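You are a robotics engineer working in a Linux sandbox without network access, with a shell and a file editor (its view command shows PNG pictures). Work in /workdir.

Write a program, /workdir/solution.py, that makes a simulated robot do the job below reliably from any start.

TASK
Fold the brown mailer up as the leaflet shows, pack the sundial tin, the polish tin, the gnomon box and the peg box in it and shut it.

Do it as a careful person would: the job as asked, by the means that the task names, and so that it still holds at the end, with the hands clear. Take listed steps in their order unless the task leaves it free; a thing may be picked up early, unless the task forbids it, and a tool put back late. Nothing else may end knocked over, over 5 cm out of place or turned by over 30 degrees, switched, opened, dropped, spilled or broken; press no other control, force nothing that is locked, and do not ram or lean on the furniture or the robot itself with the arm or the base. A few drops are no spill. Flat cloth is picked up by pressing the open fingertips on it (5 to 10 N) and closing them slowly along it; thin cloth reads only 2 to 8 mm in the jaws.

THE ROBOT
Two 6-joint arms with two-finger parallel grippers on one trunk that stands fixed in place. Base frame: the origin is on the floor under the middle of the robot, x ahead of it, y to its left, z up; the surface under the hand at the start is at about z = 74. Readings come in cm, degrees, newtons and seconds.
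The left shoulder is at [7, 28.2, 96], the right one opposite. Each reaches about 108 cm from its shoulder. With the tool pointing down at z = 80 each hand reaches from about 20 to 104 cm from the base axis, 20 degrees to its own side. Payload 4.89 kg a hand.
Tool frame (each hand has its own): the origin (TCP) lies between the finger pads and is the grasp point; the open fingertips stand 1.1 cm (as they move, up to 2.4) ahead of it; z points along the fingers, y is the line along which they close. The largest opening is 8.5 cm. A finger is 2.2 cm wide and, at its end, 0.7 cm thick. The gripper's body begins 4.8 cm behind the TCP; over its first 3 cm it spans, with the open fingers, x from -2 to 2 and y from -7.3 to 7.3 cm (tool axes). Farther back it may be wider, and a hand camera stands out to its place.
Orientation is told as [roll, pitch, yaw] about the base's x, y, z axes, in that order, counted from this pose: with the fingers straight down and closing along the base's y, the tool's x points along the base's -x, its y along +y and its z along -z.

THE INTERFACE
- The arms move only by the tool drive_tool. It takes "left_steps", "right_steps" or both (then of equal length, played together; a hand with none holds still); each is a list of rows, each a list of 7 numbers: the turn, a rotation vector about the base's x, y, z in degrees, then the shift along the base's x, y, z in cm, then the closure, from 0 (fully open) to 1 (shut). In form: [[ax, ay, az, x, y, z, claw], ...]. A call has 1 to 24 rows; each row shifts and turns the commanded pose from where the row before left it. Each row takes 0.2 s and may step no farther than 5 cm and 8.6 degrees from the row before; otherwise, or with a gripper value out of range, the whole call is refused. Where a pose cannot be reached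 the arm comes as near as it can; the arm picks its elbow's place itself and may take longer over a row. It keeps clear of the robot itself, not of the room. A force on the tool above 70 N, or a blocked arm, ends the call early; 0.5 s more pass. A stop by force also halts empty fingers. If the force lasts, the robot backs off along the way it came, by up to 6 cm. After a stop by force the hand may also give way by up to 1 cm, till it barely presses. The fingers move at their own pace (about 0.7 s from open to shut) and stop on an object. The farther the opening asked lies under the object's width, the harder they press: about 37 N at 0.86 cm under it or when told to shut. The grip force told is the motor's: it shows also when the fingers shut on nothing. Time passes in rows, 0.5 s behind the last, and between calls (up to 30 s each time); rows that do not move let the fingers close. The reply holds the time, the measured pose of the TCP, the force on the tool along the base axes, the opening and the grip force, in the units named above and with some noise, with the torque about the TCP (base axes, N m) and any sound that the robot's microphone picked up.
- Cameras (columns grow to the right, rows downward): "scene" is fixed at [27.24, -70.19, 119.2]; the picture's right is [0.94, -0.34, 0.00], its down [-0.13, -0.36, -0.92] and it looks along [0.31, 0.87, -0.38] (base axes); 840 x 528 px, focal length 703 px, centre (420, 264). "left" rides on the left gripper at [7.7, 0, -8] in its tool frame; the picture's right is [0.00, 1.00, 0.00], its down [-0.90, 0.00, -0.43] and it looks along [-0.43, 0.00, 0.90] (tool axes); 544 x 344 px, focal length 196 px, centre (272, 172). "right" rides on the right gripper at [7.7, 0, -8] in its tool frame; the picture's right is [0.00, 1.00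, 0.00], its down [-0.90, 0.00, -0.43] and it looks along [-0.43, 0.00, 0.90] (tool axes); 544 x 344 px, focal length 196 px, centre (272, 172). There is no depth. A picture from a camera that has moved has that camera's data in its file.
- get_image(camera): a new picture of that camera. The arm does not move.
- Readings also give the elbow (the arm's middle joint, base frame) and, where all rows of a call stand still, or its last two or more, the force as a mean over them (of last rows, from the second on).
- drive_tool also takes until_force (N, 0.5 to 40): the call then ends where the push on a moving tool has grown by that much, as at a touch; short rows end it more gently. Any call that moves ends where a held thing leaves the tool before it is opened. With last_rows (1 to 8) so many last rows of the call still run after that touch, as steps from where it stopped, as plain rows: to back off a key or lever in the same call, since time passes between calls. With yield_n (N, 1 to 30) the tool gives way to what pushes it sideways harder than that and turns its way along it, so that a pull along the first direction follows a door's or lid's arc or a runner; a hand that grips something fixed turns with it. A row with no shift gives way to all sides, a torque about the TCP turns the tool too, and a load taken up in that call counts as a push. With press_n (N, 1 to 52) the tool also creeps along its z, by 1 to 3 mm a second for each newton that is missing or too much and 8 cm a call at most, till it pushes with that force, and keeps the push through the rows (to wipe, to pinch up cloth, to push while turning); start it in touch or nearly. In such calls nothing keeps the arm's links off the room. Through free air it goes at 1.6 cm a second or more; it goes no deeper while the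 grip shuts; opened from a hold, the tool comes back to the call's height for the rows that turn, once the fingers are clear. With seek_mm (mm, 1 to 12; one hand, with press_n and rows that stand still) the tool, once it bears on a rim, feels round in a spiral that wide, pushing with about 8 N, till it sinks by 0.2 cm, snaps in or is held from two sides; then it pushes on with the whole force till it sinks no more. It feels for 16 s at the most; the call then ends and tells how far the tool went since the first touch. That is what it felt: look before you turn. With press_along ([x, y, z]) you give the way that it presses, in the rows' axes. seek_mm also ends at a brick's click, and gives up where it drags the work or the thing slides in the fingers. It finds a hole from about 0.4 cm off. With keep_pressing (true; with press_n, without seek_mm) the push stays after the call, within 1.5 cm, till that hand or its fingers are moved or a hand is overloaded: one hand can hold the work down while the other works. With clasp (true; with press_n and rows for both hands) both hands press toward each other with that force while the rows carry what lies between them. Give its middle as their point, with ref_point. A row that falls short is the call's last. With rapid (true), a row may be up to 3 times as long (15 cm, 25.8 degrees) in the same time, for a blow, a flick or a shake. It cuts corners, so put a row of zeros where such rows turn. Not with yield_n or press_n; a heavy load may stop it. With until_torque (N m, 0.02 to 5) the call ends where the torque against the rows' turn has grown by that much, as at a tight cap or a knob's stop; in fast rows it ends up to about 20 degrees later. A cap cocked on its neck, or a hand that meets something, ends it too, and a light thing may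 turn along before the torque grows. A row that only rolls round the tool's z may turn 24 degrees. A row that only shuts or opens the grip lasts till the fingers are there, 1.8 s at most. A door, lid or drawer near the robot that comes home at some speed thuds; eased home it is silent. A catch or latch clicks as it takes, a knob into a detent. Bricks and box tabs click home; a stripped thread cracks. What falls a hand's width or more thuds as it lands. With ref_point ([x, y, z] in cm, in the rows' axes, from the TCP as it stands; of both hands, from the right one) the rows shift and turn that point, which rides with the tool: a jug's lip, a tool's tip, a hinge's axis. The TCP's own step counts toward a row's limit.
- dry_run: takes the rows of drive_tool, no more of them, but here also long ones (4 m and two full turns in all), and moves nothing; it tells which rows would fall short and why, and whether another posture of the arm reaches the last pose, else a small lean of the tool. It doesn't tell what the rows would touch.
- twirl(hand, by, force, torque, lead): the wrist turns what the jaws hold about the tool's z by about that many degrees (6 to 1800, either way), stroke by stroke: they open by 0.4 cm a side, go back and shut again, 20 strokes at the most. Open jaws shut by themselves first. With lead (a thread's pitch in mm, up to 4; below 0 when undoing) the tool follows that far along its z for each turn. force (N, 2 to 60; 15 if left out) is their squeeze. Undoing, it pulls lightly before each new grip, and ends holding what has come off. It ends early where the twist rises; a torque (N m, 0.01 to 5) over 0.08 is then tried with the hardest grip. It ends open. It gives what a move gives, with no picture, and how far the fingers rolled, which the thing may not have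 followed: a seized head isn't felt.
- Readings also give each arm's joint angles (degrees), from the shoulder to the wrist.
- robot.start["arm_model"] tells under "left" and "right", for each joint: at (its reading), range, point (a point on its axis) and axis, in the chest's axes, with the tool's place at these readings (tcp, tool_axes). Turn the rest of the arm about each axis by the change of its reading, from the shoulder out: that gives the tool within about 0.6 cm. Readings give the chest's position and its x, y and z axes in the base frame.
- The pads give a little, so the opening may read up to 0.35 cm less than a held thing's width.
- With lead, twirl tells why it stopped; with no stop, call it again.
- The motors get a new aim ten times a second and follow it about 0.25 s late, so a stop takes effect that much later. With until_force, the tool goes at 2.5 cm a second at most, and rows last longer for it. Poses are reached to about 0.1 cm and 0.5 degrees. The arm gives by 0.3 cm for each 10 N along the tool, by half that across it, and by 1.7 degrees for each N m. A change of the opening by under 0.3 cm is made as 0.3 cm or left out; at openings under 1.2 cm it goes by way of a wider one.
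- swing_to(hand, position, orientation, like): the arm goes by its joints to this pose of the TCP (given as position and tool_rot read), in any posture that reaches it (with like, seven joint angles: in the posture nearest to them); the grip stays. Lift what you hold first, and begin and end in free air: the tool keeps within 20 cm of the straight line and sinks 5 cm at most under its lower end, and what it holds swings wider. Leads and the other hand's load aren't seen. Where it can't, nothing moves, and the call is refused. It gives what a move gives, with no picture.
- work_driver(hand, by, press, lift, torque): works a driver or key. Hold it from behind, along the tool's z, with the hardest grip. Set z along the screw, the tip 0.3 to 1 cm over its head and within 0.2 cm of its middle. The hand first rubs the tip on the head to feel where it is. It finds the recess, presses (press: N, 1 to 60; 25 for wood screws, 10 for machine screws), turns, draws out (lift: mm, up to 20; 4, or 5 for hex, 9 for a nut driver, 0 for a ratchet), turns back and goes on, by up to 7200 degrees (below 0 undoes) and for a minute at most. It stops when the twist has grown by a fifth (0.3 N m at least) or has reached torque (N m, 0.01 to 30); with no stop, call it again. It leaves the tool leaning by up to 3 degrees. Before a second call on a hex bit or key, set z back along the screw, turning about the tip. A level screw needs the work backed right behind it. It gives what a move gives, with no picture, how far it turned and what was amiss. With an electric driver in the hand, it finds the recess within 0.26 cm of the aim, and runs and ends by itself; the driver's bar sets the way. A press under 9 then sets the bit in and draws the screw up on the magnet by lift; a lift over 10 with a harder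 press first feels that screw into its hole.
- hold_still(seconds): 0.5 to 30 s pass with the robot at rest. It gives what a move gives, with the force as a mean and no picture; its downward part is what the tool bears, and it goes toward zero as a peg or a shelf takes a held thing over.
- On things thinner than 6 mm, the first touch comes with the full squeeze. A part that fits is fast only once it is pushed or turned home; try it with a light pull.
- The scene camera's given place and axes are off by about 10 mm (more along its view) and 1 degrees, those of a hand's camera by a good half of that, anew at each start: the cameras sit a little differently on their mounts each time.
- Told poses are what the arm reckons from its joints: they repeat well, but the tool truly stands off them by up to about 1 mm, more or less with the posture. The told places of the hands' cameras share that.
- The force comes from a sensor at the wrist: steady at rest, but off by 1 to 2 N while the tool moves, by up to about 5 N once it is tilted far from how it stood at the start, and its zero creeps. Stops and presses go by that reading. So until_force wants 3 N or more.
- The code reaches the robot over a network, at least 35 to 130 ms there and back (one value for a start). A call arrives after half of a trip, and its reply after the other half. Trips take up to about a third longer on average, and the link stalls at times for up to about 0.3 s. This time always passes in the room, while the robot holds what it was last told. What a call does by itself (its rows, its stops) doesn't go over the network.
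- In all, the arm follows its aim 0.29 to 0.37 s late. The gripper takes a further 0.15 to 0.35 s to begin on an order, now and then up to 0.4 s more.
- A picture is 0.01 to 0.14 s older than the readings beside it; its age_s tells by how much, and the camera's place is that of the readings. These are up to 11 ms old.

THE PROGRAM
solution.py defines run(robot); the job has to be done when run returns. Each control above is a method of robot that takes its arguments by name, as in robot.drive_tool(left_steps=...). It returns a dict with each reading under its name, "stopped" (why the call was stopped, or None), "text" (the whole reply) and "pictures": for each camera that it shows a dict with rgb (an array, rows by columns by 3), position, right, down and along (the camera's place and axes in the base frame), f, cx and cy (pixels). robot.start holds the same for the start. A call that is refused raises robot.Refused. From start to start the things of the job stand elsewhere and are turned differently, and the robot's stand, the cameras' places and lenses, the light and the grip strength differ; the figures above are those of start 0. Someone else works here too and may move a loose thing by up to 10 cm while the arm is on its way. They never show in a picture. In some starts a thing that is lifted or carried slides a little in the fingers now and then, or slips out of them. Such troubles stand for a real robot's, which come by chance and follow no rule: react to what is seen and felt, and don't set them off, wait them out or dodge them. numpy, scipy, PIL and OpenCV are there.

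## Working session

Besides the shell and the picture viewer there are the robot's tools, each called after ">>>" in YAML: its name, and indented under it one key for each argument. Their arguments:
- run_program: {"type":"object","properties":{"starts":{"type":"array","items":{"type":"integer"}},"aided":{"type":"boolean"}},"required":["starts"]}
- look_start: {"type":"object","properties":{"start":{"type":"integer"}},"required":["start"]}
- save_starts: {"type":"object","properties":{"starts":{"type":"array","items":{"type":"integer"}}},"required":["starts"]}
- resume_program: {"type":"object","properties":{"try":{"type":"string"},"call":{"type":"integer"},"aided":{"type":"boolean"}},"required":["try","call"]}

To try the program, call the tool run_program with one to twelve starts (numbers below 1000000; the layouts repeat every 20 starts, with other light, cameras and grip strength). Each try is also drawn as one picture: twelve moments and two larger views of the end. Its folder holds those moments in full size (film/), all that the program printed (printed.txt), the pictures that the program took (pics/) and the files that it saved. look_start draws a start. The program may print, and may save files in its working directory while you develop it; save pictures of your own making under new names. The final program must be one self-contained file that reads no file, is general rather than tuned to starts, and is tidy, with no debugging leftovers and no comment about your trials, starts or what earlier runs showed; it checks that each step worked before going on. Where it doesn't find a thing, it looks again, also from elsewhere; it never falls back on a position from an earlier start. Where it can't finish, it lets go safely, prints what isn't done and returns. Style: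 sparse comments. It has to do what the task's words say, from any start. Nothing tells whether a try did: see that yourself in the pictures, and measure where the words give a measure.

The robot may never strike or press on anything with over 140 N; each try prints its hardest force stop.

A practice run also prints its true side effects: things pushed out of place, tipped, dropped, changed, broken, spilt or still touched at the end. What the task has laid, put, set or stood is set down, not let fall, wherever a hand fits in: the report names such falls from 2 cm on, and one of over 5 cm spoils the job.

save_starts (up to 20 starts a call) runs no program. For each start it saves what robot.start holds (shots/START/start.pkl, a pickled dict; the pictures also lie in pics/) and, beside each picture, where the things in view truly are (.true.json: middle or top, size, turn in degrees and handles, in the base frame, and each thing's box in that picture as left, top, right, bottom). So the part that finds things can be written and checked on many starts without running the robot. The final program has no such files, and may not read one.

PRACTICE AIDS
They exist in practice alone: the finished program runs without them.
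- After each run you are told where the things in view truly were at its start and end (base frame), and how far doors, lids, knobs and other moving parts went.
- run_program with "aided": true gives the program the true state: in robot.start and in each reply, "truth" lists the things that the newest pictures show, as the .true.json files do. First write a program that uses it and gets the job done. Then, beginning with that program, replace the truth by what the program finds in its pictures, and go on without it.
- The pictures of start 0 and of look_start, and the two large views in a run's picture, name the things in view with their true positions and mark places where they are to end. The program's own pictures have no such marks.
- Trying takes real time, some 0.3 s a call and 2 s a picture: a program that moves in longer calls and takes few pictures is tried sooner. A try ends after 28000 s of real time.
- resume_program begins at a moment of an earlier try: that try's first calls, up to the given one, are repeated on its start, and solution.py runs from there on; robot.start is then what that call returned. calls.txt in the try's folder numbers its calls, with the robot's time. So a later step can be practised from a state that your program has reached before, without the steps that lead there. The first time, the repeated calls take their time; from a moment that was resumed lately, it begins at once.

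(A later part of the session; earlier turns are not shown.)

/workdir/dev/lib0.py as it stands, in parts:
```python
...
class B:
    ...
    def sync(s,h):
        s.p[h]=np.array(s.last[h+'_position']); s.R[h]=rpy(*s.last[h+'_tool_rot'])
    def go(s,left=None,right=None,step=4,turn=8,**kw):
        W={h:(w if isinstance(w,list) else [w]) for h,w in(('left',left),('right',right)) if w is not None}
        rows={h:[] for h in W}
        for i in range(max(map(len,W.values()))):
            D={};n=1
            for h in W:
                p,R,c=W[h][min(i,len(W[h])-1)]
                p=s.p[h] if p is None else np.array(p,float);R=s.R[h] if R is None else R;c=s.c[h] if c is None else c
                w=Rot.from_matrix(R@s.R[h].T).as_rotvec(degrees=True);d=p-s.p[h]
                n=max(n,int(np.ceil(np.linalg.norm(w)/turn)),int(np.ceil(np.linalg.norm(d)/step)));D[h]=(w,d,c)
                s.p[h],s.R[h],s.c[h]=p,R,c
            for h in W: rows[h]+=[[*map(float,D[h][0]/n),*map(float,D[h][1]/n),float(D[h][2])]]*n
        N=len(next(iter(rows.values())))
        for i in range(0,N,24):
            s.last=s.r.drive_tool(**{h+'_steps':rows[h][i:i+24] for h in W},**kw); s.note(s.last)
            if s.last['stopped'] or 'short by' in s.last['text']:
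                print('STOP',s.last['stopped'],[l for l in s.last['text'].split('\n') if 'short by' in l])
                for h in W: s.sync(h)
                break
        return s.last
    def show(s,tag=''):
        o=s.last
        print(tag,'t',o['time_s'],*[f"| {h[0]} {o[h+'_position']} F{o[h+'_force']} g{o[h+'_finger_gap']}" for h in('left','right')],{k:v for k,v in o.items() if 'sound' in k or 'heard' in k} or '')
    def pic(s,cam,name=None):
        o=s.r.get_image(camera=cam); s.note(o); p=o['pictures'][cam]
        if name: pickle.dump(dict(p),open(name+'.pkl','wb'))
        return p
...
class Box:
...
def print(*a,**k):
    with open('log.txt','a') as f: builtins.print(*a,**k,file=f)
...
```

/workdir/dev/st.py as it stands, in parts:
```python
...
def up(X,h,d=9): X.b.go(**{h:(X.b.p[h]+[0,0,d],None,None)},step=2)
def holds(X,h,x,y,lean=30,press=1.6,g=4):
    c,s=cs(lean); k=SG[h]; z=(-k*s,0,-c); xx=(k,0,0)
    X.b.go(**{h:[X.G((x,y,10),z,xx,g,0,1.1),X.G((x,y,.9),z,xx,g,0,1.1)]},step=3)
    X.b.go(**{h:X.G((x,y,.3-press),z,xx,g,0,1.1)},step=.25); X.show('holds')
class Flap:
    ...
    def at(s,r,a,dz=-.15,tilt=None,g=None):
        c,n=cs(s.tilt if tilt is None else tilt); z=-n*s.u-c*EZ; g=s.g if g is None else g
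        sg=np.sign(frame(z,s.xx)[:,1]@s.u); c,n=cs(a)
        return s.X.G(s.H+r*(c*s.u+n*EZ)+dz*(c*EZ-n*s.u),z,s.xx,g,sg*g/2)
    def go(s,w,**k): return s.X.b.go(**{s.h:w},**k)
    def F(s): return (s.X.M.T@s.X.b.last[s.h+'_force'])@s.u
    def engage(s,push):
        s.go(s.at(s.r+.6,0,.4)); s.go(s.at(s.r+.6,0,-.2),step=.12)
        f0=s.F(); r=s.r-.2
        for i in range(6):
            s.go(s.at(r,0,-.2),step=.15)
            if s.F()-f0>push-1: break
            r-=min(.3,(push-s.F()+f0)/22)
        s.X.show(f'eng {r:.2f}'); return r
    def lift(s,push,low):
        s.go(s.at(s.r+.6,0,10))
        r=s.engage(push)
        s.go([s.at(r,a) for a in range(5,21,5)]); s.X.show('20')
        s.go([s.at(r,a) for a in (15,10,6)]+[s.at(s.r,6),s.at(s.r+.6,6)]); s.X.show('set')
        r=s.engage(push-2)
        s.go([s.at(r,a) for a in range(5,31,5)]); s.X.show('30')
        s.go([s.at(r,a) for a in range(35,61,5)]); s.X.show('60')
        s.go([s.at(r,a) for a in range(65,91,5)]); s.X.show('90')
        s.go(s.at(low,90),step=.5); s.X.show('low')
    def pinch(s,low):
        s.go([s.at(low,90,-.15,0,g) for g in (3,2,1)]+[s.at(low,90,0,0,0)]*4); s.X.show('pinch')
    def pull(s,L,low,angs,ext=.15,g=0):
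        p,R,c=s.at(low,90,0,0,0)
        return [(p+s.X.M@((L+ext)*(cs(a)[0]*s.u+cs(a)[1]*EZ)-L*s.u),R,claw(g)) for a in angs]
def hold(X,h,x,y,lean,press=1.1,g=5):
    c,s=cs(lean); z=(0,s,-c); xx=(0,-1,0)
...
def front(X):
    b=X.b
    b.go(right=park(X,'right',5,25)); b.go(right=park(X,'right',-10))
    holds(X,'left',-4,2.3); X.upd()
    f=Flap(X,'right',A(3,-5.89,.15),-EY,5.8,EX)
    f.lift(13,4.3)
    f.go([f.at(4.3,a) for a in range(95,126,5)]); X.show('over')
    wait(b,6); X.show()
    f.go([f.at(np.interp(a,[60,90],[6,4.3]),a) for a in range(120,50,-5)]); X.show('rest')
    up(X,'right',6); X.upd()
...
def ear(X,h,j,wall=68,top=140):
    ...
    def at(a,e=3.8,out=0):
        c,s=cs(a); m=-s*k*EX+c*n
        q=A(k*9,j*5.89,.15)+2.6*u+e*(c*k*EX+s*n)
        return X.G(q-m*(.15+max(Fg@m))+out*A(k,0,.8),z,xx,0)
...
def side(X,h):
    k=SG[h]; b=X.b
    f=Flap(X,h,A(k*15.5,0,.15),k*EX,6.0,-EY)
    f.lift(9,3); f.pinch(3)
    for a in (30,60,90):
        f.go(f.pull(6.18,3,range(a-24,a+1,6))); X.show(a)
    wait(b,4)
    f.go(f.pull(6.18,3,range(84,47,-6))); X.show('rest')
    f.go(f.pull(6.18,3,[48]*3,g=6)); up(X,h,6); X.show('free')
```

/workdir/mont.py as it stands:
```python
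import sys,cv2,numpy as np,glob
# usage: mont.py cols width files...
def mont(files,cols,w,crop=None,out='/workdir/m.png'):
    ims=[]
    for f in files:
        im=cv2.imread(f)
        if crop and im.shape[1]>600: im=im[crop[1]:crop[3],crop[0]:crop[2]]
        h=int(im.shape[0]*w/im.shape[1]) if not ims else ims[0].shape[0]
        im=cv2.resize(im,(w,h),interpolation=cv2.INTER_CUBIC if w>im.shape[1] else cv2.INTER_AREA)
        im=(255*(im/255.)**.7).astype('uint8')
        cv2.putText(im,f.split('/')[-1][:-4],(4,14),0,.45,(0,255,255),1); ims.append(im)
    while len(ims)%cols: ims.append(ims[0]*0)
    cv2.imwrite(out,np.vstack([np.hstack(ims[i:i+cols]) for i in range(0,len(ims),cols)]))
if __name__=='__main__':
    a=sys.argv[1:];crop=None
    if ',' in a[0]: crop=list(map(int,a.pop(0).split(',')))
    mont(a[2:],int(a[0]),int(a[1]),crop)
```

>>> run_program:
  starts: [18]
  aided: true

```text
start 18: the program ran to its end; ended at 209 s after 108 calls; force stops 0; side effects: order box is still touched; picture: runs/017_start18/film.png
truly, at the start (base frame, cm): brown mailer middle [55.9, -6.7, 74.1], turned -89.0 degrees; sundial tin middle [54.3, -35.0, 74.9], turned -158.0 degrees; brown mailer inside top [56.3, -6.7, 74.3], turned -89.0 degrees; polish tin middle [67.1, -25.7, 74.9], turned 157.0 degrees; gnomon box middle [55.2, 33.8, 74.8], turned 89.0 degrees; peg box middle [59.8, 22.7, 74.8], turned -44.0 degrees; brown mailer right wall top middle [56.1, -22.2, 74.1], turned to 0.0 degrees (shut 90.0, open 0.0); brown mailer right outer wall middle [56.1, -19.0, 74.1], turned to -0.0 degrees (shut 90.0, open 0.0); brown mailer right front ear middle [47.4, -18.4, 74.1], turned to -0.0 degrees (shut 90.0, open 0.0); brown mailer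 right inner wall middle [56.1, -25.4, 74.1], turned to 0.0 degrees (shut 90.0, open 0.0); brown mailer right back ear middle [64.7, -18.2, 74.1], turned to 0.0 degrees (shut 90.0, open 0.0); brown mailer front wall middle [47.1, -6.8, 74.1], turned to 0.0 degrees (shut 90.0, open 0.0); brown mailer left inner wall middle [55.7, 11.9, 74.1], turned to 0.0 degrees (shut 90.0, open 0.0); brown mailer back wall middle [64.7, -6.6, 74.1], turned to -0.0 degrees (shut 90.0, open 0.0); brown mailer left wall top middle [55.7, 8.8, 74.1], turned to 0.0 degrees (shut 90.0, open 0.0); brown mailer left back ear middle [64.4, 5.0, 74.1], turned to 0.0 degrees (shut 90.0, open 0.0)
truly, at the end (base frame, cm): brown mailer middle [56.0, -6.8, 74.1], turned -89.0 degrees; sundial tin middle [54.3, -35.0, 74.9], turned -158.0 degrees; brown mailer inside top [56.4, -6.8, 74.3], turned -89.0 degrees; polish tin middle [67.1, -25.7, 74.9], turned 157.0 degrees; gnomon box middle [55.2, 33.8, 74.8], turned 89.0 degrees; peg box middle [59.8, 22.7, 74.8], turned -44.0 degrees; brown mailer back wall middle [63.2, -6.6, 76.7], turned to 62.6 degrees (shut 90.0, open 0.0); brown mailer left outer wall middle [55.8, 5.5, 74.2], turned to 0.4 degrees (shut 90.0, open 0.0); brown mailer left back ear middle [63.0, 5.0, 76.6], turned to 0.0 degrees (shut 90.0, open 0.0); brown mailer left wall top middle [55.7, 8.7, 74.2], turned to -0.0 degrees (shut 90.0, open 0.0); brown mailer front wall middle [47.2, -6.9, 74.2], turned to 0.0 degrees (shut 90.0, open 0.0); brown mailer lid middle [67.1, -6.6, 84.5], turned to 1.1 degrees (shut 90.0, open 0.0); brown mailer right lid wing middle [67.3, -16.9, 84.6], turned to 1.2 degrees (shut 90.0, open 0.0); brown mailer left lid wing middle [67.0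, 3.8, 84.6], turned to 0.1 degrees (shut 90.0, open 0.0); brown mailer left front ear middle [47.1, 4.7, 74.2], turned to 0.0 degrees (shut 90.0, open 0.0); brown mailer right back ear middle [61.1, -16.3, 77.8], turned to 75.9 degrees (shut 90.0, open 0.0)
truly, parts that move: brown mailer right wall top turns from 90 (shut) to 0 (open) degrees: 0 at the start, 0 to 0 on the way, -0 at the end; brown mailer right outer wall turns from 90 (shut) to 0 (open) degrees: -0 at the start, -0 to 0.4 on the way, 0 at the end; brown mailer right front ear turns from 90 (shut) to 0 (open) degrees: -0 at the start, -0 to -0 on the way, 0 at the end; brown mailer right inner wall turns from 90 (shut) to 0 (open) degrees: 0 at the start, 0 to 0 on the way, 0 at the end; brown mailer right back ear turns from 90 (shut) to 0 (open) degrees: 0 at the start, 0 to 132.3 on the way, 75.9 at the end; brown mailer front wall turns from 90 (shut) to 0 (open) degrees: 0 at the start, 0 to 1.4 on the way, 0 at the end; brown mailer left inner wall turns from 90 (shut) to 0 (open) degrees: 0 at the start, 0 to 0 on the way, -0 at the end; brown mailer back wall turns from 90 (shut) to 0 (open) degrees: -0 at the start, -0 to 121.9 on the way, 62.6 at the end
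```

```bash
cd /workdir && ./G | sed 's/| l [^|]*|/|/'; python3 mont.py 200,100,700,450 2 700 $(./L)/pics/*[1-9]*_scene.png
```

```text
holds | r [18.97 19.93 15.93] F[-0.1 0.4 -0.1] g4.03 {} (0.0, 0.0, 0.2, -89.0, 0)
eng 4.61 | r [2.97 26.14 0.18] F[-0.7 10.7 -1.1] g4.15 {tf: 1.5} (0.0, 0.0, 0.2, -89.0, 0)
20 | r [2.96 25.88 1.71] F[0. 8.9 -1.8] g4.12 {tf: 19.0} (0.0, 0.0, 0.2, -89.0, 0)
set | r [2.9 26.85 0.67] F[-0.5 0.1 0.2] g4.03 {tf: 5.5} (0.0, 0.0, 0.2, -89.0, 0)
eng 4.67 | r [2.96 26.13 0.08] F[-0.9 7.5 -0.8] g4.12 {tf: 6.1} (0.0, 0.0, 0.2, -89.0, 0)
30 | r [2.93 25.4 2.36] F[-0.8 5.7 -2.5] g4.09 {tf: 32.5} (0.0, 0.0, 0.2, -89.0, 0)
60 | r [2.93 23.74 4.15] F[0.2 3.4 -2.4] g4.09 {tf: 59.9} (0.0, 0.0, 0.2, -89.0, 0)
90 | r [2.94 21.44 4.92] F[1. 4.3 -1.5] g4.09 {tf: 87.0} (0.0, 0.0, 0.2, -89.0, 0)
low | r [2.91 21.5 2.87] F[-1.3 3.8 2. ] g4.09 {tf: 84.1} (0.0, 0.0, 0.2, -89.0, 0)
pinch | r [2.9 23.13 2.79] F[0.5 0.3 3. ] g0.28 {tf: 89.5} (0.0, 0.0, 0.2, -89.0, 0)
STOP stopped in row 4 (left hand): the held thing left the tool; the commanded pose is now the measured one []
hold | r [2.88 23.14 2.86] F[0.3 1.4 0.2] g0.28 {tf: 89.2} (0.1, -0.0, 0.1, -89.0, 0)
100 | r [2.94 2.86 19.96] F[2.7 2.5 -1.6] g0.28 {tf: -11.8, fw: 1.4, bw: 94.3, l: 7.2} (0.1, -0.0, 0.2, -89.0, 1)
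110 | r [2.94 0.01 19.17] F[3. 2.7 -3. ] g0.28 {tf: -21.5, fw: 1.4, bw: 104.6, l: 6.7} (0.1, -0.0, 0.2, -89.0, 1)
120 | r [2.96 -2.7 17.99] F[-0.6 3.5 -2.3] g0.28 {tf: -31.1, fw: 1.4, l: 5.9, bw: 114.8} (0.1, -0.0, 0.2, -89.0, 1)
125 | r [2.96 -4.08 17.09] F[1.2 3.9 -2.2] g0.28 {tf: -36.1, fw: 1.4, l: 5.3, bw: 120.8} (0.1, -0.0, 0.2, -89.0, 1)
 | r [2.97 -4.09 17.07] F[2.6 3.7 -2.9] g0.28 {tf: -35.8, fw: 1.4, l: 3.9, bw: 121.9} (0.1, -0.0, 0.2, -89.0, 0)
rest | r [2.94 11.81 19.17] F[-0.7 -1.3 -2.9] g0.28 {tf: 19.0, fw: 1.4, l: 2.3, bw: 67.6} (0.1, -0.0, 0.2, -89.0, 1)
STOP stopped in row 4 (left hand): the held thing left the tool; the commanded pose is now the measured one []
free | r [2.97 11.91 24.23] F[-0.2 -0.1 -0.7] g4.0 {fw: 1.3, tf: 5.2, bw: 67.0, l: 1.2} (0.1, -0.0, 0.1, -89.0, 0)
holds | r [18.93 -10.01 16.18] F[-0.6 0.5 -0.1] g4.0 {bw: 65.9, l: 1.1, fw: 1.3} (0.0, 0.0, 0.1, -89.0, 0)
eng 3.80 | r [3. -8.02 0.37] F[-1.1 0.6 0.9] g4.0 {bw: 65.6, l: 1.1} (0.0, 0.0, 0.1, -89.0, 0)
20 | r [3.02 -7.59 1.64] F[-0.2 0.4 -0.5] g4.0 {bw: 65.6, l: 1.1} (0.0, 0.0, 0.1, -89.0, 0)
set | r [3.04 -10.3 0.96] F[-0.2 1.1 -0.8] g4.0 {bw: 65.6, l: 1.1} (0.0, 0.0, 0.1, -89.0, 0)
eng 3.80 | r [3.05 -8.06 0.37] F[-0.7 -1. 1.9] g4.0 {bw: 65.6, l: 1.1} (0.0, 0.0, 0.1, -89.0, 0)
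30 | r [3.07 -7.3 2.25] F[-0.4 0.5 -0.8] g4.0 {bw: 65.6, l: 1.1} (0.0, 0.0, 0.1, -89.0, 0)
60 | r [3.04 -6.02 3.69] F[-0.1 0.7 -1.2] g4.0 {bw: 65.6, l: 1.1} (0.0, 0.0, 0.1, -89.0, 0)
90 | r [3.09 -4.14 4.25] F[0. 0.7 -0.6] g4.0 {bw: 65.6, l: 1.1} (0.0, 0.0, 0.1, -89.0, 0)
low | r [3.12 -4.11 4.79] F[0.3 -0.1 -0.6] g4.0 {bw: 65.6, l: 1.1} (0.0, 0.0, 0.1, -89.0, 0)
over | r [3.16 -1.63 4.07] F[-0.7 0.4 -0.6] g4.0 {bw: 65.6, l: 1.1} (0.0, 0.0, 0.1, -89.0, 0)
 | r [3.16 -1.64 4.07] F[-0.6 0.3 -0.5] g4.0 {bw: 65.6, l: 1.1} (0.0, 0.0, 0.1, -89.0, 0)
rest | r [3.15 -7.48 5.31] F[0.3 1.2 -0.2] g4.0 {bw: 65.6, l: 1.1} (0.0, 0.0, 0.1, -89.0, 0)
ear | r [6.9 -3.87 4.11] F[-1.6 -1.2 0.9] {bw: 65.6, l: 1.1} (0.0, 0.0, 0.1, -89.0, 0)
rest | r [11.99 -4.27 3.9 ] F[-1.8 -1.3 0.5] {bw: 65.6, l: 1.1} (0.0, 0.0, 0.1, -89.0, 0)
ear | r [6.91 3.77 4.09] F[-0.3 -0.9 1. ] {rbe: 132.3, bw: 64.4, rlw: 1.2, l: 1.1} (0.0, 0.1, 0.1, -89.0, 0)
rest | r [11.97 4.12 3.86] F[-1.2 -0.9 -0.1] {rbe: 75.9, bw: 62.6, rlw: 1.2} (0.0, 0.1, 0.1, -89.0, 0)
eng 4.00 | r [17.93 0.02 0.37] F[0.6 -0.5 1.2] g4.0 {bw: 62.6, rbe: 75.9} (0.0, 0.1, 0.1, -89.0, 0)
20 | r [17.48 0.01 1.73] F[-0.1 0. -0.7] g4.0 {bw: 62.6, rbe: 75.9} (0.0, 0.1, 0.1, -89.0, 0)
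set | r [20.22 0.04 1.07] F[-0.6 -0.4 -0.9] g4.0 {bw: 62.6, rbe: 75.9, l: 1.1} (0.0, 0.1, 0.1, -89.0, 0)
eng 4.22 | r [18.15 0.05 0.38] F[0.7 0.7 0.7] g4.0 {bw: 62.6, rbe: 75.9} (0.0, 0.1, 0.1, -89.0, 0)
30 | r [17.38 0.02 2.5 ] F[-0.7 0.5 -0.7] g4.0 {bw: 62.6, rbe: 75.9} (0.0, 0.1, 0.1, -89.0, 0)
60 | r [15.87 0.05 4.07] F[-0.4 0.3 -0.6] g4.0 {bw: 62.6, rbe: 75.9} (0.0, 0.1, 0.1, -89.0, 0)
90 | r [13.81 0.09 4.7 ] F[-0.2 0.2 -0.3] g4.0 {bw: 62.6, rbe: 75.9} (0.0, 0.1, 0.1, -89.0, 0)
low | r [13.78 0.07 3.46] F[0.1 -0.5 0. ] g4.0 {bw: 62.6, rbe: 75.9} (0.0, 0.1, 0.1, -89.0, 0)
pinch | r [15.63 0.09 3.39] F[-0.6 0.2 -0.5] {bw: 62.6, rbe: 75.9} (0.0, 0.1, 0.1, -89.0, 0)
30 | r [14.95 0.1 6.58] F[0.5 1. -0.7] {bw: 62.6, rbe: 75.9, rlw: 1.2} (0.0, 0.1, 0.1, -89.0, 0)
60 | r [12.63 0.1 8.92] F[0. 0.6 -0.8] {bw: 62.6, rbe: 75.9, rlw: 1.2, l: 1.1} (0.0, 0.1, 0.1, -89.0, 0)
90 | r [9.49 0.01 9.73] F[-0.4 0.1 -0.3] {bw: 62.6, rbe: 75.9, rlw: 1.2, l: 1.1} (0.0, 0.1, 0.1, -89.0, 0)
rest | r [13.75 0.13 8.15] F[0. 0.1 0.2] {bw: 62.6, rbe: 75.9, rlw: 1.2} (0.0, 0.1, 0.1, -89.0, 0)
free | r [13.74 0.05 14.13] F[-0.5 0.4 -1.1] g6.01 {bw: 62.6, l: 1.1, rlw: 1.2, rbe: 75.9} (0.0, 0.1, 0.1, -89.0, 0)
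```

```bash
cd /workdir && python3 - <<'EOF'
s=open('dev/lib0.py').read()
s=s.replace("""                for h in W: s.sync(h)
                break
""","""                aim={h:(s.p[h],s.R[h],s.c[h]) for h in W}
                for h in W: s.sync(h)
                if 'left the tool' in (s.last['stopped'] or '') and i+24>=N and max(map(len,W.values()))==1: return s.go(**aim,step=step,turn=turn)
                break
""")
s=s.replace("""    def show(s,tag=''):""","""    def free(s,h):
        d=np.array(s.last[h+'_position'])-s.p[h]
        if abs(d).max()>.13: print('resync',h,d); s.p[h]=s.p[h]+np.where(abs(d)>.13,d,0)
    def show(s,tag=''):""",1)
open('dev/lib0.py','w').write(s)
s=open('dev/st.py').read()
s=s.replace("s.go(s.at(s.r+.6,0,10))","s.go(s.at(s.r+.6,0,10)); s.X.b.free(s.h)")
s=s.replace("s.X.show('pinch')","s.X.show('pinch'); print([l for l in s.X.b.last['text'].split('\\n') if not l.startswith(('left_','right_','chest'))])")
s=s.replace("1.1)]},step=3)\n","1.1)]},step=3); X.b.free(h)\n")
open('dev/st.py','w').write(s)
EOF
cat > dev/t2.py <<'EOF'
def run(robot):
    b=B(robot); X=Box(b)
    up(X,'left',3)
    front(X); b.pic('scene')
    ear(X,'right',-1,top=140); ear(X,'right',1,65,top=140); b.pic('scene')
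    side(X,'right'); b.pic('scene')
EOF
./R; sed -n 28,42p runs/017*/calls.txt | tr '\n' ';'
```

```text
28 62.2 s hold_still;29 62.2 s get_image;30 65.7 s drive_tool;31 67.7 s drive_tool;32 68.9 s drive_tool;33 70.0 s drive_tool;34 72.5 s drive_tool;35 74.2 s drive_tool;36 78.0 s drive_tool;37 80.4 s drive_tool;38 82.3 s drive_tool;39 83.5 s drive_tool;40 85.2 s drive_tool;41 87.2 s drive_tool;42 88.2 s drive_tool;
```

>>> resume_program:
  try: "017_start18"
  call: 34
  aided: true

```text
start 18: the program ran to its end; ended at 203 s after 69 calls; force stops 0; side effects: order box is still touched; picture: runs/018_start18/film.png
truly, at the start (base frame, cm): brown mailer middle [55.9, -6.7, 74.1], turned -89.0 degrees; sundial tin middle [54.3, -35.0, 74.9], turned -158.0 degrees; brown mailer inside top [56.3, -6.7, 74.3], turned -89.0 degrees; polish tin middle [67.1, -25.7, 74.9], turned 157.0 degrees; gnomon box middle [55.2, 33.8, 74.8], turned 89.0 degrees; peg box middle [59.8, 22.7, 74.8], turned -44.0 degrees; brown mailer right wall top middle [56.1, -22.2, 74.1], turned to 0.0 degrees (shut 90.0, open 0.0); brown mailer right outer wall middle [56.1, -19.0, 74.1], turned to -0.0 degrees (shut 90.0, open 0.0); brown mailer right front ear middle [47.4, -18.4, 74.1], turned to -0.0 degrees (shut 90.0, open 0.0); brown mailer right inner wall middle [56.1, -25.4, 74.1], turned to 0.0 degrees (shut 90.0, open 0.0); brown mailer right back ear middle [64.7, -18.2, 74.1], turned to 0.0 degrees (shut 90.0, open 0.0); brown mailer front wall middle [47.1, -6.8, 74.1], turned to 0.0 degrees (shut 90.0, open 0.0); brown mailer left inner wall middle [55.7, 11.9, 74.1], turned to 0.0 degrees (shut 90.0, open 0.0); brown mailer back wall middle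 [64.7, -6.6, 74.1], turned to -0.0 degrees (shut 90.0, open 0.0); brown mailer left wall top middle [55.7, 8.8, 74.1], turned to 0.0 degrees (shut 90.0, open 0.0); brown mailer left back ear middle [64.4, 5.0, 74.1], turned to 0.0 degrees (shut 90.0, open 0.0)
truly, at the end (base frame, cm): brown mailer middle [56.5, -6.9, 74.1], turned -88.0 degrees; sundial tin middle [54.3, -35.0, 74.9], turned -158.0 degrees; brown mailer inside top [56.9, -6.8, 74.3], turned -88.0 degrees; polish tin middle [67.1, -25.7, 74.9], turned 157.0 degrees; gnomon box middle [55.2, 33.8, 74.8], turned 89.0 degrees; peg box middle [59.8, 22.7, 74.8], turned -44.0 degrees; brown mailer back wall middle [63.8, -6.6, 76.7], turned to 62.6 degrees (shut 90.0, open 0.0); brown mailer right inner wall middle [57.1, -21.0, 81.8], turned to 18.7 degrees (shut 90.0, open 0.0); brown mailer left outer wall middle [56.0, 5.4, 74.2], turned to 0.2 degrees (shut 90.0, open 0.0); brown mailer left back ear middle [63.2, 5.0, 76.6], turned to 0.0 degrees (shut 90.0, open 0.0); brown mailer right wall top middle [57.1, -20.2, 78.8], turned to 11.5 degrees (shut 90.0, open 0.0); brown mailer left wall top middle [55.9, 8.6, 74.2], turned to -0.0 degrees (shut 90.0, open 0.0); brown mailer front wall middle [47.8, -7.2, 74.2], turned to 0.0 degrees (shut 90.0, open 0.0); brown mailer lid middle [67.7, -6.4, 84.4], turned to 0.6 degrees (shut 90.0, open 0.0); brown mailer right lid wing middle [68.1, -16.7, 84.6], turned to 1.4 degrees (shut 90.0, open 0.0); brown mailer left front ear middle [47.4, 4.4, 74.2], turned to 0.1 degrees (shut 90.0, open 0.0)
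truly, parts that move: brown mailer right wall top turns from 90 (shut) to 0 (open) degrees: 0 at the start, 0 to 27.2 on the way, 11.5 at the end; brown mailer right outer wall turns from 90 (shut) to 0 (open) degrees: -0 at the start, -0 to 88.4 on the way, 47.9 at the end; brown mailer right front ear turns from 90 (shut) to 0 (open) degrees: -0 at the start, -0 to -0 on the way, 0 at the end; brown mailer right inner wall turns from 90 (shut) to 0 (open) degrees: 0 at the start, -2.5 to 64.8 on the way, 18.7 at the end; brown mailer right back ear turns from 90 (shut) to 0 (open) degrees: 0 at the start, 0 to 137.1 on the way, 78.9 at the end; brown mailer front wall turns from 90 (shut) to 0 (open) degrees: 0 at the start, 0 to 15.1 on the way, 0 at the end; brown mailer left inner wall turns from 90 (shut) to 0 (open) degrees: 0 at the start, 0 to 0 on the way, -0 at the end; brown mailer back wall turns from 90 (shut) to 0 (open) degrees: -0 at the start, -0 to 121.9 on the way, 62.6 at the end
```

```bash
cd /workdir && ./G | sed 's/| l [^|]*|/|/'; python3 mont.py 200,100,700,450 2 700 $(./L)/pics/*[1-9]*_scene.png
```

```text
holds | r [18.98 -10.12 15.88] F[-0.6 0.7 -0.1] g4.0 {bw: 65.7, l: 1.1, fw: 1.3} (0.0, 0.0, 0.1, -89.0, 0)
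eng 4.74 | r [3.13 -9.23 0.04] F[2.9 -10.7 2.4] g4.12 {fw: 1.0, bw: 65.1, l: 1.0} (-0.1, 0.3, 0.1, -88.0, 0)
20 | r [3.18 -8.91 1.47] F[1.4 -8.3 -3.4] g4.09 {fw: 15.1, bw: 64.9, l: 0.9} (-0.1, 0.5, 0.1, -88.0, 0)
set | r [3.05 -10.35 0.77] F[-0.4 0.6 -1. ] g4.0 {fw: 1.4, bw: 64.9, l: 0.9} (-0.1, 0.5, 0.1, -88.0, 0)
eng 4.68 | r [3.07 -9.08 0.03] F[0.9 -10.6 4.8] g4.12 {fw: 1.3, bw: 64.9, l: 0.9} (-0.1, 0.5, 0.1, -88.0, 0)
30 | r [3.1 -8.14 2.47] F[-0.5 -0.1 -0.7] g4.0 {bw: 64.9, l: 0.9} (0.0, 0.6, 0.1, -88.0, 0)
60 | r [3.14 -6.43 4.21] F[-0.5 -0.3 -0.7] g4.0 {bw: 64.9, l: 0.9} (0.0, 0.6, 0.1, -88.0, 0)
90 | r [3.13 -4.07 4.91] F[0.5 0.9 -0.7] g4.0 {bw: 64.9, l: 0.9} (0.0, 0.6, 0.1, -88.0, 0)
low | r [3.14 -4.15 4.54] F[-0.7 0.7 0. ] g4.0 {bw: 64.9, l: 0.9} (0.0, 0.6, 0.1, -88.0, 0)
over | r [3.17 -1.6 3.87] F[0.5 0.6 -1.1] g4.0 {bw: 64.9, l: 0.9} (0.0, 0.6, 0.1, -88.0, 0)
 | r [3.17 -1.63 3.86] F[0.3 0.6 -0.8] g4.0 {bw: 64.9, l: 0.9} (0.0, 0.6, 0.1, -88.0, 0)
rest | r [3.18 -7.59 5.11] F[0.1 0.4 -0.1] g4.0 {bw: 64.9, l: 0.9} (0.0, 0.6, 0.1, -88.0, 0)
ear | r [6.95 -3.99 3.84] F[-1.5 -1.2 0.7] {bw: 64.9, l: 0.9} (0.0, 0.0, 0.1, -88.0, 0)
rest | r [12.03 -4.32 3.63] F[-1.7 -1.1 0.2] {bw: 64.9} (0.0, 0.0, 0.1, -88.0, 0)
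ear | r [6.84 4.06 3.85] F[0.2 -1.1 0.7] {rbe: 137.1, bw: 65.0, rlw: 1.4, l: 0.6} (0.0, 0.0, 0.1, -88.0, 0)
rest | r [11.88 4.32 3.65] F[-1.6 -1.7 0.3] {rbe: 78.9, bw: 62.6, rlw: 1.4} (0.0, 0.0, 0.1, -88.0, 0)
eng 5.35 | r [19.28 -0.14 0.04] F[9.4 -0.2 1.5] g4.12 {bw: 62.6, rbe: 78.9} (0.0, 0.0, 0.1, -88.0, 0)
20 | r [18.97 -0.13 1.88] F[8.3 1.2 1. ] g4.09 {riw: 9.2, rwt: 9.2, bw: 62.6, rbe: 78.9} (0.0, 0.0, 0.1, -88.0, 0)
set | r [20.11 -0.14 0.74] F[-0.8 0.6 -0.7] g4.0 {riw: 1.1, rwt: 1.0, bw: 62.6, rbe: 78.9} (0.0, 0.0, 0.1, -88.0, 0)
eng 5.44 | r [19.27 -0.18 0.05] F[7.9 -1.8 1.5] g4.09 {riw: 1.1, rwt: 1.0, bw: 62.6, rbe: 78.9} (0.0, 0.0, 0.1, -88.0, 0)
30 | r [18.62 -0.2 2.75] F[7.9 -0. 1.4] g4.09 {riw: 13.4, rwt: 13.6, bw: 62.6, row: 1.1, rbe: 78.9} (0.0, 0.0, 0.1, -88.0, 0)
60 | r [16.63 -0.2 4.92] F[4.7 -1.4 4.2] g4.09 {riw: 34.1, bw: 62.6, rwt: 24.8, rbe: 78.9} (0.0, 0.0, 0.1, -88.0, 0)
90 | r [13.86 -0.14 5.66] F[2.6 0.9 0.6] g4.03 {riw: 51.4, bw: 62.6, rwt: 27.2, row: 9.1, rbe: 78.9} (0.0, 0.0, 0.1, -88.0, 0)
low | r [13.83 -0.21 3.21] F[1.9 -0.6 1.5] g4.03 {riw: 64.8, rwt: 24.9, bw: 62.6, rbe: 78.9} (0.0, 0.0, 0.1, -88.0, 0)
pinch | r [15.67 -0.19 3.13] F[0.9 0.4 -0.1] g0.28 {riw: 64.0, rwt: 24.1, row: 2.3, bw: 62.6, rbe: 78.9} (0.0, 0.0, 0.1, -88.0, 0)
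[time_s: 186.9, "right joints allow a turn about the tools z of: [170.0, -180.0]"]
30 | r [14.74 -0.24 6.12] F[-3.9 0.9 -4.9] g0.28 {riw: 43.1, rwt: 14.7, bw: 62.6, row: 31.7, rbe: 78.9, rlw: 1.4} (0.0, 0.0, 0.2, -88.0, 0)
60 | r [12.6 -0.26 8.21] F[-3.4 0.5 -9.3] g0.28 {riw: 22.2, rwt: 8.5, bw: 62.6, row: 59.1, rbe: 78.9, rlw: 1.4} (0.0, 0.0, 0.2, -88.0, 0)
90 | r [9.5 -0.21 9.13] F[1.9 2.2 -9.6] g0.28 {riw: -2.0, rwt: 4.6, bw: 62.6, row: 87.9, rbe: 88.5, rlw: 1.4} (0.0, 0.0, 0.2, -88.0, 0)
rest | r [13.53 -0.16 7.65] F[-5.3 1.4 -6.6] g0.28 {riw: 28.0, rwt: 11.7, bw: 62.6, row: 49.4, rbe: 78.9, rlw: 1.4} (0.1, -0.0, 0.2, -88.0, 0)
free | r [13.66 -0.18 13.83] F[0.2 0.1 -1.3] g5.95 {bw: 62.6, riw: 18.7, rwt: 11.5, l: 0.6, rlw: 1.4} (0.1, -0.0, 0.1, -88.0, 0)
```

```bash
cd /workdir && python3 - <<'EOF'
s=open('dev/st.py').read()
i=s.index('    def engage('); j=s.index('    def pinch(')
s=s[:i]+'''    def lift(s,push,low):
        b=s.X.b; o='left' if s.h=='right' else 'right'; p0=b.p[o].copy()
        O=lambda f: (p0+s.X.M@s.u*f*push/25,None,None)
        s.go(s.at(s.r+.6,0,10)); s.go(s.at(s.r+.6,0,.4)); b.free(s.h); s.go(s.at(s.r+.6,0,-.22),step=.12)
        f0=s.F(); r=s.r-push/30
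        for i in range(6):
            b.go(**{s.h:s.at(r,0,-.22),o:O(1)},step=.15)
            if s.F()-f0>push-1: break
            r-=min(.3,(push-s.F()+f0)/22)
        s.X.show(f'eng {r:.2f}')
        w=lambda a: np.interp(a,[25,55],[1,0])
        for a0 in (0,30,60):
            aa=range(a0+5,a0+31,5)
            b.go(**{s.h:[s.at(r*w(a)+(1-w(a))*(s.r-.3),a) for a in aa],o:[O(w(a)) for a in aa]}); s.X.show(a0+30)
        s.go(s.at(low,90),step=.5); s.X.show('low')
'''+s[j:]
s=s.replace("; print([l for l in s.X.b.last['text'].split('\\n') if not l.startswith(('left_','right_','chest'))])","")
s=s.replace("range(a-24,a+1,6))","range(a-24,a+1,6),-.15)").replace("range(84,47,-6))","range(84,47,-6),-.15)").replace("f.lift(13,4.3)","f.lift(18,4.3)")
open('dev/st.py','w').write(s)
EOF
./R
```

```text
(no output)
```

>>> resume_program:
  try: "017_start18"
  call: 34
  aided: true

```text
start 18: the program ran to its end; ended at 179 s after 49 calls; force stops 0; side effects: order box is still touched; picture: runs/019_start18/film.png
truly, at the start (base frame, cm): brown mailer middle [55.9, -6.7, 74.1], turned -89.0 degrees; sundial tin middle [54.3, -35.0, 74.9], turned -158.0 degrees; brown mailer inside top [56.3, -6.7, 74.3], turned -89.0 degrees; polish tin middle [67.1, -25.7, 74.9], turned 157.0 degrees; gnomon box middle [55.2, 33.8, 74.8], turned 89.0 degrees; peg box middle [59.8, 22.7, 74.8], turned -44.0 degrees; brown mailer right wall top middle [56.1, -22.2, 74.1], turned to 0.0 degrees (shut 90.0, open 0.0); brown mailer right outer wall middle [56.1, -19.0, 74.1], turned to -0.0 degrees (shut 90.0, open 0.0); brown mailer right front ear middle [47.4, -18.4, 74.1], turned to -0.0 degrees (shut 90.0, open 0.0); brown mailer right inner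 wall middle [56.1, -25.4, 74.1], turned to 0.0 degrees (shut 90.0, open 0.0); brown mailer right back ear middle [64.7, -18.2, 74.1], turned to 0.0 degrees (shut 90.0, open 0.0); brown mailer front wall middle [47.1, -6.8, 74.1], turned to 0.0 degrees (shut 90.0, open 0.0); brown mailer left inner wall middle [55.7, 11.9, 74.1], turned to 0.0 degrees (shut 90.0, open 0.0); brown mailer back wall middle [64.7, -6.6, 74.1], turned to -0.0 degrees (shut 90.0, open 0.0); brown mailer left wall top middle [55.7, 8.8, 74.1], turned to 0.0 degrees (shut 90.0, open 0.0); brown mailer left back ear middle [64.4, 5.0, 74.1], turned to 0.0 degrees (shut 90.0, open 0.0)
truly, at the end (base frame, cm): brown mailer middle [56.3, -6.9, 74.1], turned -88.0 degrees; sundial tin middle [54.3, -35.0, 74.9], turned -158.0 degrees; brown mailer inside top [56.7, -6.9, 74.3], turned -88.0 degrees; polish tin middle [67.1, -25.7, 74.9], turned 157.0 degrees; gnomon box middle [55.2, 33.8, 74.8], turned 89.0 degrees; peg box middle [59.8, 22.7, 74.8], turned -44.0 degrees; brown mailer back wall middle [63.6, -6.6, 76.7], turned to 61.8 degrees (shut 90.0, open 0.0); brown mailer right inner wall middle [56.8, -20.9, 81.9], turned to 4.5 degrees (shut 90.0, open 0.0); brown mailer left outer wall middle [55.9, 5.4, 74.2], turned to 0.9 degrees (shut 90.0, open 0.0); brown mailer left back ear middle [63.1, 5.0, 76.6], turned to 0.0 degrees (shut 90.0, open 0.0); brown mailer right wall top middle [56.8, -20.2, 78.8], turned to 24.7 degrees (shut 90.0, open 0.0); brown mailer front wall middle [47.6, -7.2, 74.4], turned to 5.8 degrees (shut 90.0, open 0.0); brown mailer left wall top middle [55.8, 8.6, 74.2], turned to -0.0 degrees (shut 90.0, open 0.0); brown mailer lid middle [67.6, -6.5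, 84.4], turned to 0.7 degrees (shut 90.0, open 0.0); brown mailer right lid wing middle [68.0, -16.8, 84.5], turned to 1.4 degrees (shut 90.0, open 0.0); brown mailer left front ear middle [47.3, 4.4, 74.5], turned to 0.7 degrees (shut 90.0, open 0.0)
truly, parts that move: brown mailer right wall top turns from 90 (shut) to 0 (open) degrees: 0 at the start, 0 to 69.1 on the way, 24.7 at the end; brown mailer right outer wall turns from 90 (shut) to 0 (open) degrees: -0 at the start, -0 to 88.9 on the way, 48.2 at the end; brown mailer right front ear turns from 90 (shut) to 0 (open) degrees: -0 at the start, -0.4 to -0 on the way, -0.4 at the end; brown mailer right inner wall turns from 90 (shut) to 0 (open) degrees: 0 at the start, -2.5 to 17.6 on the way, 4.5 at the end; brown mailer right back ear turns from 90 (shut) to 0 (open) degrees: 0 at the start, 0 to 136.5 on the way, 78.3 at the end; brown mailer front wall turns from 90 (shut) to 0 (open) degrees: 0 at the start, 0 to 24.9 on the way, 5.8 at the end; brown mailer left inner wall turns from 90 (shut) to 0 (open) degrees: 0 at the start, 0 to 0 on the way, -0 at the end; brown mailer back wall turns from 90 (shut) to 0 (open) degrees: -0 at the start, -0 to 67 on the way, 61.8 at the end
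```

```bash
cd /workdir && ./G | head -6;  ./G | tail -n +7| sed 's/| l [^|]*|/|/'; python3 mont.py 200,100,700,450 2 700 $(./L)/pics/*[1-9]*_scene.png; tail -2 $(./L)/calls.txt
```

```text
holds | l [-2.97 2.42 0.63] F[-2.4 -4.8 34.6] g4.15 | r [18.98 -10.12 15.88] F[-0.6 0.7 -0.1] g4.0 {bw: 65.7, l: 1.1, fw: 1.3} (0.0, 0.0, 0.1, -89.0, 0)
eng 4.90 | l [-2.98 2.1 0.61] F[0.9 4.6 30.4] g4.25 | r [3.15 -9.47 0.03] F[1.2 -16.5 3. ] g4.19 {fw: 1.1, bw: 65.3, l: 1.0} (-0.1, 0.1, 0.1, -89.0, 0)
30 | l [-3.06 2.12 0.6 ] F[-2.6 1.8 30. ] g4.19 | r [3.17 -8.79 2.46] F[2.2 -9.1 -1.8] g4.12 {fw: 24.9, bw: 65.0, l: 0.9} (-0.1, 0.3, 0.1, -88.0, 0)
60 | l [-3.06 2.33 0.61] F[-3.3 -7.2 32.6] g4.19 | r [3.11 -6.83 4.95] F[-0.2 0.2 -0.7] g4.0 {bw: 65.0, fw: 7.2, l: 0.9} (-0.1, 0.3, 0.1, -88.0, 0)
90 | l [-3.05 2.34 0.62] F[-3.7 -7. 32.7] g4.19 | r [3.09 -4.16 5.76] F[0.1 0.3 -0.9] g4.0 {bw: 65.0, fw: 7.2, l: 0.9} (-0.1, 0.3, 0.1, -88.0, 0)
low | l [-3.05 2.34 0.62] F[-3. -6.5 32.5] g4.19 | r [3.12 -4.14 4.58] F[0. 0.2 0. ] g4.0 {bw: 65.0, fw: 7.2, l: 0.9} (-0.1, 0.3, 0.1, -88.0, 0)
over | r [3.12 -1.65 3.91] F[0.1 0.1 -0.2] g4.0 {bw: 65.0, fw: 7.2, l: 0.9} (-0.1, 0.3, 0.1, -88.0, 0)
 | r [3.12 -1.66 3.92] F[-0.1 -0.2 0.1] g4.0 {bw: 65.0, fw: 7.2, l: 0.9} (-0.1, 0.3, 0.1, -88.0, 0)
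rest | r [3.05 -7.53 5.1 ] F[-0.2 0.9 -0.6] g4.0 {bw: 65.0, fw: 7.2, l: 0.9} (-0.1, 0.3, 0.1, -88.0, 0)
ear | r [6.92 -3.87 3.84] F[-1.3 -1.3 0.5] {bw: 65.0, fw: 5.8, l: 0.9} (0.0, 0.0, 0.1, -88.0, 0)
rest | r [11.93 -4.28 3.71] F[-1.6 -1.1 0.2] {bw: 65.0, fw: 5.8} (0.0, 0.0, 0.1, -88.0, 0)
ear | r [6.8 4.03 3.88] F[-0.7 -1.2 1.2] {rbe: 136.5, bw: 64.3, rlw: 1.4, l: 0.8, fw: 5.8} (0.0, 0.1, 0.1, -88.0, 0)
rest | r [11.93 4.36 3.71] F[-1.7 -0.7 0.5] {rbe: 78.3, bw: 61.8, rlw: 1.4, fw: 5.8} (0.0, 0.1, 0.1, -88.0, 0)
eng 5.44 | r [19.33 -0.06 0.03] F[8.6 -2.2 1.3] g4.12 {bw: 61.8, rbe: 78.3, fw: 5.8} (0.0, 0.1, 0.1, -88.0, 0)
30 | r [18.6 -0.09 2.86] F[6. -2. 0.8] g4.09 {riw: 14.3, rwt: 14.5, bw: 61.8, rbe: 78.3, fw: 5.8} (0.0, 0.1, 0.1, -88.0, 0)
60 | r [16.7 -0.04 5.16] F[3.7 -1.3 1.9] g4.03 {riw: 17.1, bw: 61.8, rwt: 39.0, rbe: 78.3, fw: 5.8} (0.0, 0.1, 0.1, -88.0, 0)
90 | r [13.84 -0.05 6.17] F[1.5 -0.3 5.2] g4.03 {riw: 17.6, bw: 61.8, rwt: 69.1, rbe: 78.3, fw: 5.8} (0.0, 0.1, 0.1, -88.0, 0)
low | r [13.8 -0.08 3.25] F[0.4 -0.4 0. ] g4.0 {riw: 12.7, rwt: 67.8, row: 2.9, bw: 61.8, rbe: 78.3, fw: 5.8} (0.0, 0.1, 0.1, -88.0, 0)
pinch | r [15.39 0.01 3.17] F[-6.4 1.2 -0.6] g0.28 {riw: 16.5, rwt: 67.8, row: 4.7, bw: 61.8, rbe: 78.3, fw: 5.8} (0.0, 0.1, 0.1, -88.0, 0)
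30 | r [14.44 -0.07 5.91] F[-6.4 1.3 -7.4] g0.28 {riw: 12.5, rwt: 42.9, bw: 61.8, row: 33.6, rbe: 78.3, fw: 5.8} (0.1, 0.1, 0.1, -88.0, 0)
60 | r [12.34 -0.06 7.97] F[-3.7 1.9 -11.2] g0.28 {riw: 4.7, rwt: 23.8, bw: 61.8, row: 60.6, rbe: 78.3, rlw: 1.4, fw: 5.8} (0.1, 0.1, 0.2, -88.0, 1)
90 | r [9.49 -0.06 8.89] F[1.7 0.9 -10. ] g0.28 {riw: -2.4, rwt: 3.4, bw: 61.8, row: 88.4, rbe: 88.7, low: 1.1, rlw: 1.4, fw: 5.8} (0.1, 0.1, 0.3, -88.0, 1)
rest | r [13.15 -0.02 7.41] F[-7.5 1.8 -10. ] g0.28 {riw: 9.6, rwt: 26.0, bw: 61.8, row: 53.3, rbe: 78.3, low: 0.9, rlw: 1.4, fw: 5.8} (0.2, 0.1, 0.2, -88.0, 0)
free | r [13.68 -0.12 13.87] F[0.1 0.3 -1.3] g5.95 {bw: 61.8, riw: 4.5, low: 0.9, rwt: 24.7, fw: 5.8, l: 0.7, rlw: 1.4, lfe: 0.7} (0.2, 0.1, 0.1, -88.0, 0)
82 178.7 s drive_tool
83 178.7 s get_image
```

```bash
cd /workdir && python3 - <<'EOF'
s=open('dev/st.py').read()
i=s.index('    def lift('); j=s.index('    def pinch(')
s=s[:i]+'''    def lift(s,push,low):
        b=s.X.b; o='left' if s.h=='right' else 'right'; p0=b.p[o].copy()
        O=lambda f: (p0+s.X.M@s.u*f/22,None,None)
        def engage(push):
            s.go(s.at(s.r+.6,0,.4)); b.free(s.h); s.go(s.at(s.r+.6,0,-.22),step=.12)
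            f0=s.F(); r=s.r-push/24
            for i in range(6):
                b.go(**{s.h:s.at(r,0,-.22),o:O(push)},step=.15)
                if s.F()-f0>push-1.5: break
                r-=min(.3,(push-s.F()+f0)/22)
            s.X.show(f'eng {r:.2f}'); return r
        s.go(s.at(s.r+.6,0,10))
        r=engage(push)
        s.go([s.at(r-a/150,a) for a in range(5,31,5)]); s.X.show(30)
        b.go(**{s.h:[s.at(r,22),s.at(s.r-.2,18),s.at(s.r+.6,16)],o:[O(push),O(0)]},step=.4); s.X.show('set')
        r=engage(9)
        w=lambda a: np.interp(a,[35,65],[1,0])
        for a0 in (0,30,60):
            aa=range(a0+5,a0+31,5)
            b.go(**{s.h:[s.at(r,a) for a in aa],o:[O(9*w(a)) for a in aa]}); s.X.show(a0+30)
        s.go(s.at(low,90),step=.5); s.X.show('low')
'''+s[j:]
s=s.replace(",-.15)); X.show(a)",",-.4)); X.show(a)").replace("range(84,47,-6),-.15)","range(84,47,-6),-.4)")
open('dev/st.py','w').write(s)
EOF
./R
```

```text
(no output)
```

>>> resume_program:
  try: "017_start18"
  call: 34
  aided: true

```text
start 18: the program ran to its end; ended at 199 s after 61 calls; force stops 0; side effects: order box is still touched; picture: runs/020_start18/film.png
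truly, at the start (base frame, cm): brown mailer middle [55.9, -6.7, 74.1], turned -89.0 degrees; sundial tin middle [54.3, -35.0, 74.9], turned -158.0 degrees; brown mailer inside top [56.3, -6.7, 74.3], turned -89.0 degrees; polish tin middle [67.1, -25.7, 74.9], turned 157.0 degrees; gnomon box middle [55.2, 33.8, 74.8], turned 89.0 degrees; peg box middle [59.8, 22.7, 74.8], turned -44.0 degrees; brown mailer right wall top middle [56.1, -22.2, 74.1], turned to 0.0 degrees (shut 90.0, open 0.0); brown mailer right outer wall middle [56.1, -19.0, 74.1], turned to -0.0 degrees (shut 90.0, open 0.0); brown mailer right front ear middle [47.4, -18.4, 74.1], turned to -0.0 degrees (shut 90.0, open 0.0); brown mailer right inner wall middle [56.1, -25.4, 74.1], turned to 0.0 degrees (shut 90.0, open 0.0); brown mailer right back ear middle [64.7, -18.2, 74.1], turned to 0.0 degrees (shut 90.0, open 0.0); brown mailer front wall middle [47.1, -6.8, 74.1], turned to 0.0 degrees (shut 90.0, open 0.0); brown mailer left inner wall middle [55.7, 11.9, 74.1], turned to 0.0 degrees (shut 90.0, open 0.0); brown mailer back wall middle [64.7, -6.6, 74.1], turned to -0.0 degrees (shut 90.0, open 0.0); brown mailer left wall top middle [55.7, 8.8, 74.1], turned to 0.0 degrees (shut 90.0, open 0.0); brown mailer left back ear middle [64.4, 5.0, 74.1], turned to 0.0 degrees (shut 90.0, open 0.0)
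truly, at the end (base frame, cm): brown mailer middle [56.3, -6.8, 74.1], turned -87.0 degrees; sundial tin middle [54.3, -35.0, 74.9], turned -158.0 degrees; brown mailer inside top [56.7, -6.8, 74.3], turned -87.0 degrees; polish tin middle [67.1, -25.7, 74.9], turned 157.0 degrees; gnomon box middle [55.2, 33.8, 74.8], turned 89.0 degrees; peg box middle [59.8, 22.7, 74.8], turned -44.0 degrees; brown mailer back wall middle [63.6, -6.5, 76.7], turned to 61.7 degrees (shut 90.0, open 0.0); brown mailer right inner wall middle [57.0, -21.0, 81.8], turned to 17.9 degrees (shut 90.0, open 0.0); brown mailer left outer wall middle [55.8, 5.5, 74.2], turned to 0.3 degrees (shut 90.0, open 0.0); brown mailer left back ear middle [63.0, 5.1, 76.6], turned to 0.0 degrees (shut 90.0, open 0.0); brown mailer front wall middle [49.1, -7.1, 76.7], turned to 62.7 degrees (shut 90.0, open 0.0); brown mailer right wall top middle [56.9, -20.2, 78.8], turned to 11.0 degrees (shut 90.0, open 0.0); brown mailer left wall top middle [55.6, 8.7, 74.2], turned to -0.0 degrees (shut 90.0, open 0.0); brown mailer left front ear middle [48.7, 4.5, 76.6], turned to 0.0 degrees (shut 90.0, open 0.0); brown mailer lid middle [67.6, -6.3, 84.4], turned to 0.7 degrees (shut 90.0, open 0.0); brown mailer right lid wing middle [68.1, -16.6, 84.5], turned to 1.1 degrees (shut 90.0, open 0.0)
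truly, parts that move: brown mailer right wall top turns from 90 (shut) to 0 (open) degrees: 0 at the start, 0 to 26.1 on the way, 11 at the end; brown mailer right outer wall turns from 90 (shut) to 0 (open) degrees: -0 at the start, -0 to 88.8 on the way, 48.1 at the end; brown mailer right front ear turns from 90 (shut) to 0 (open) degrees: -0 at the start, -0 to 136.5 on the way, 78.4 at the end; brown mailer right inner wall turns from 90 (shut) to 0 (open) degrees: 0 at the start, -5.5 to 70.2 on the way, 17.9 at the end; brown mailer right back ear turns from 90 (shut) to 0 (open) degrees: 0 at the start, 0 to 135.5 on the way, 77.9 at the end; brown mailer front wall turns from 90 (shut) to 0 (open) degrees: 0 at the start, 0 to 115.6 on the way, 62.7 at the end; brown mailer left inner wall turns from 90 (shut) to 0 (open) degrees: 0 at the start, 0 to 0 on the way, -0 at the end; brown mailer back wall turns from 90 (shut) to 0 (open) degrees: -0 at the start, -0 to 67 on the way, 61.7 at the end
```

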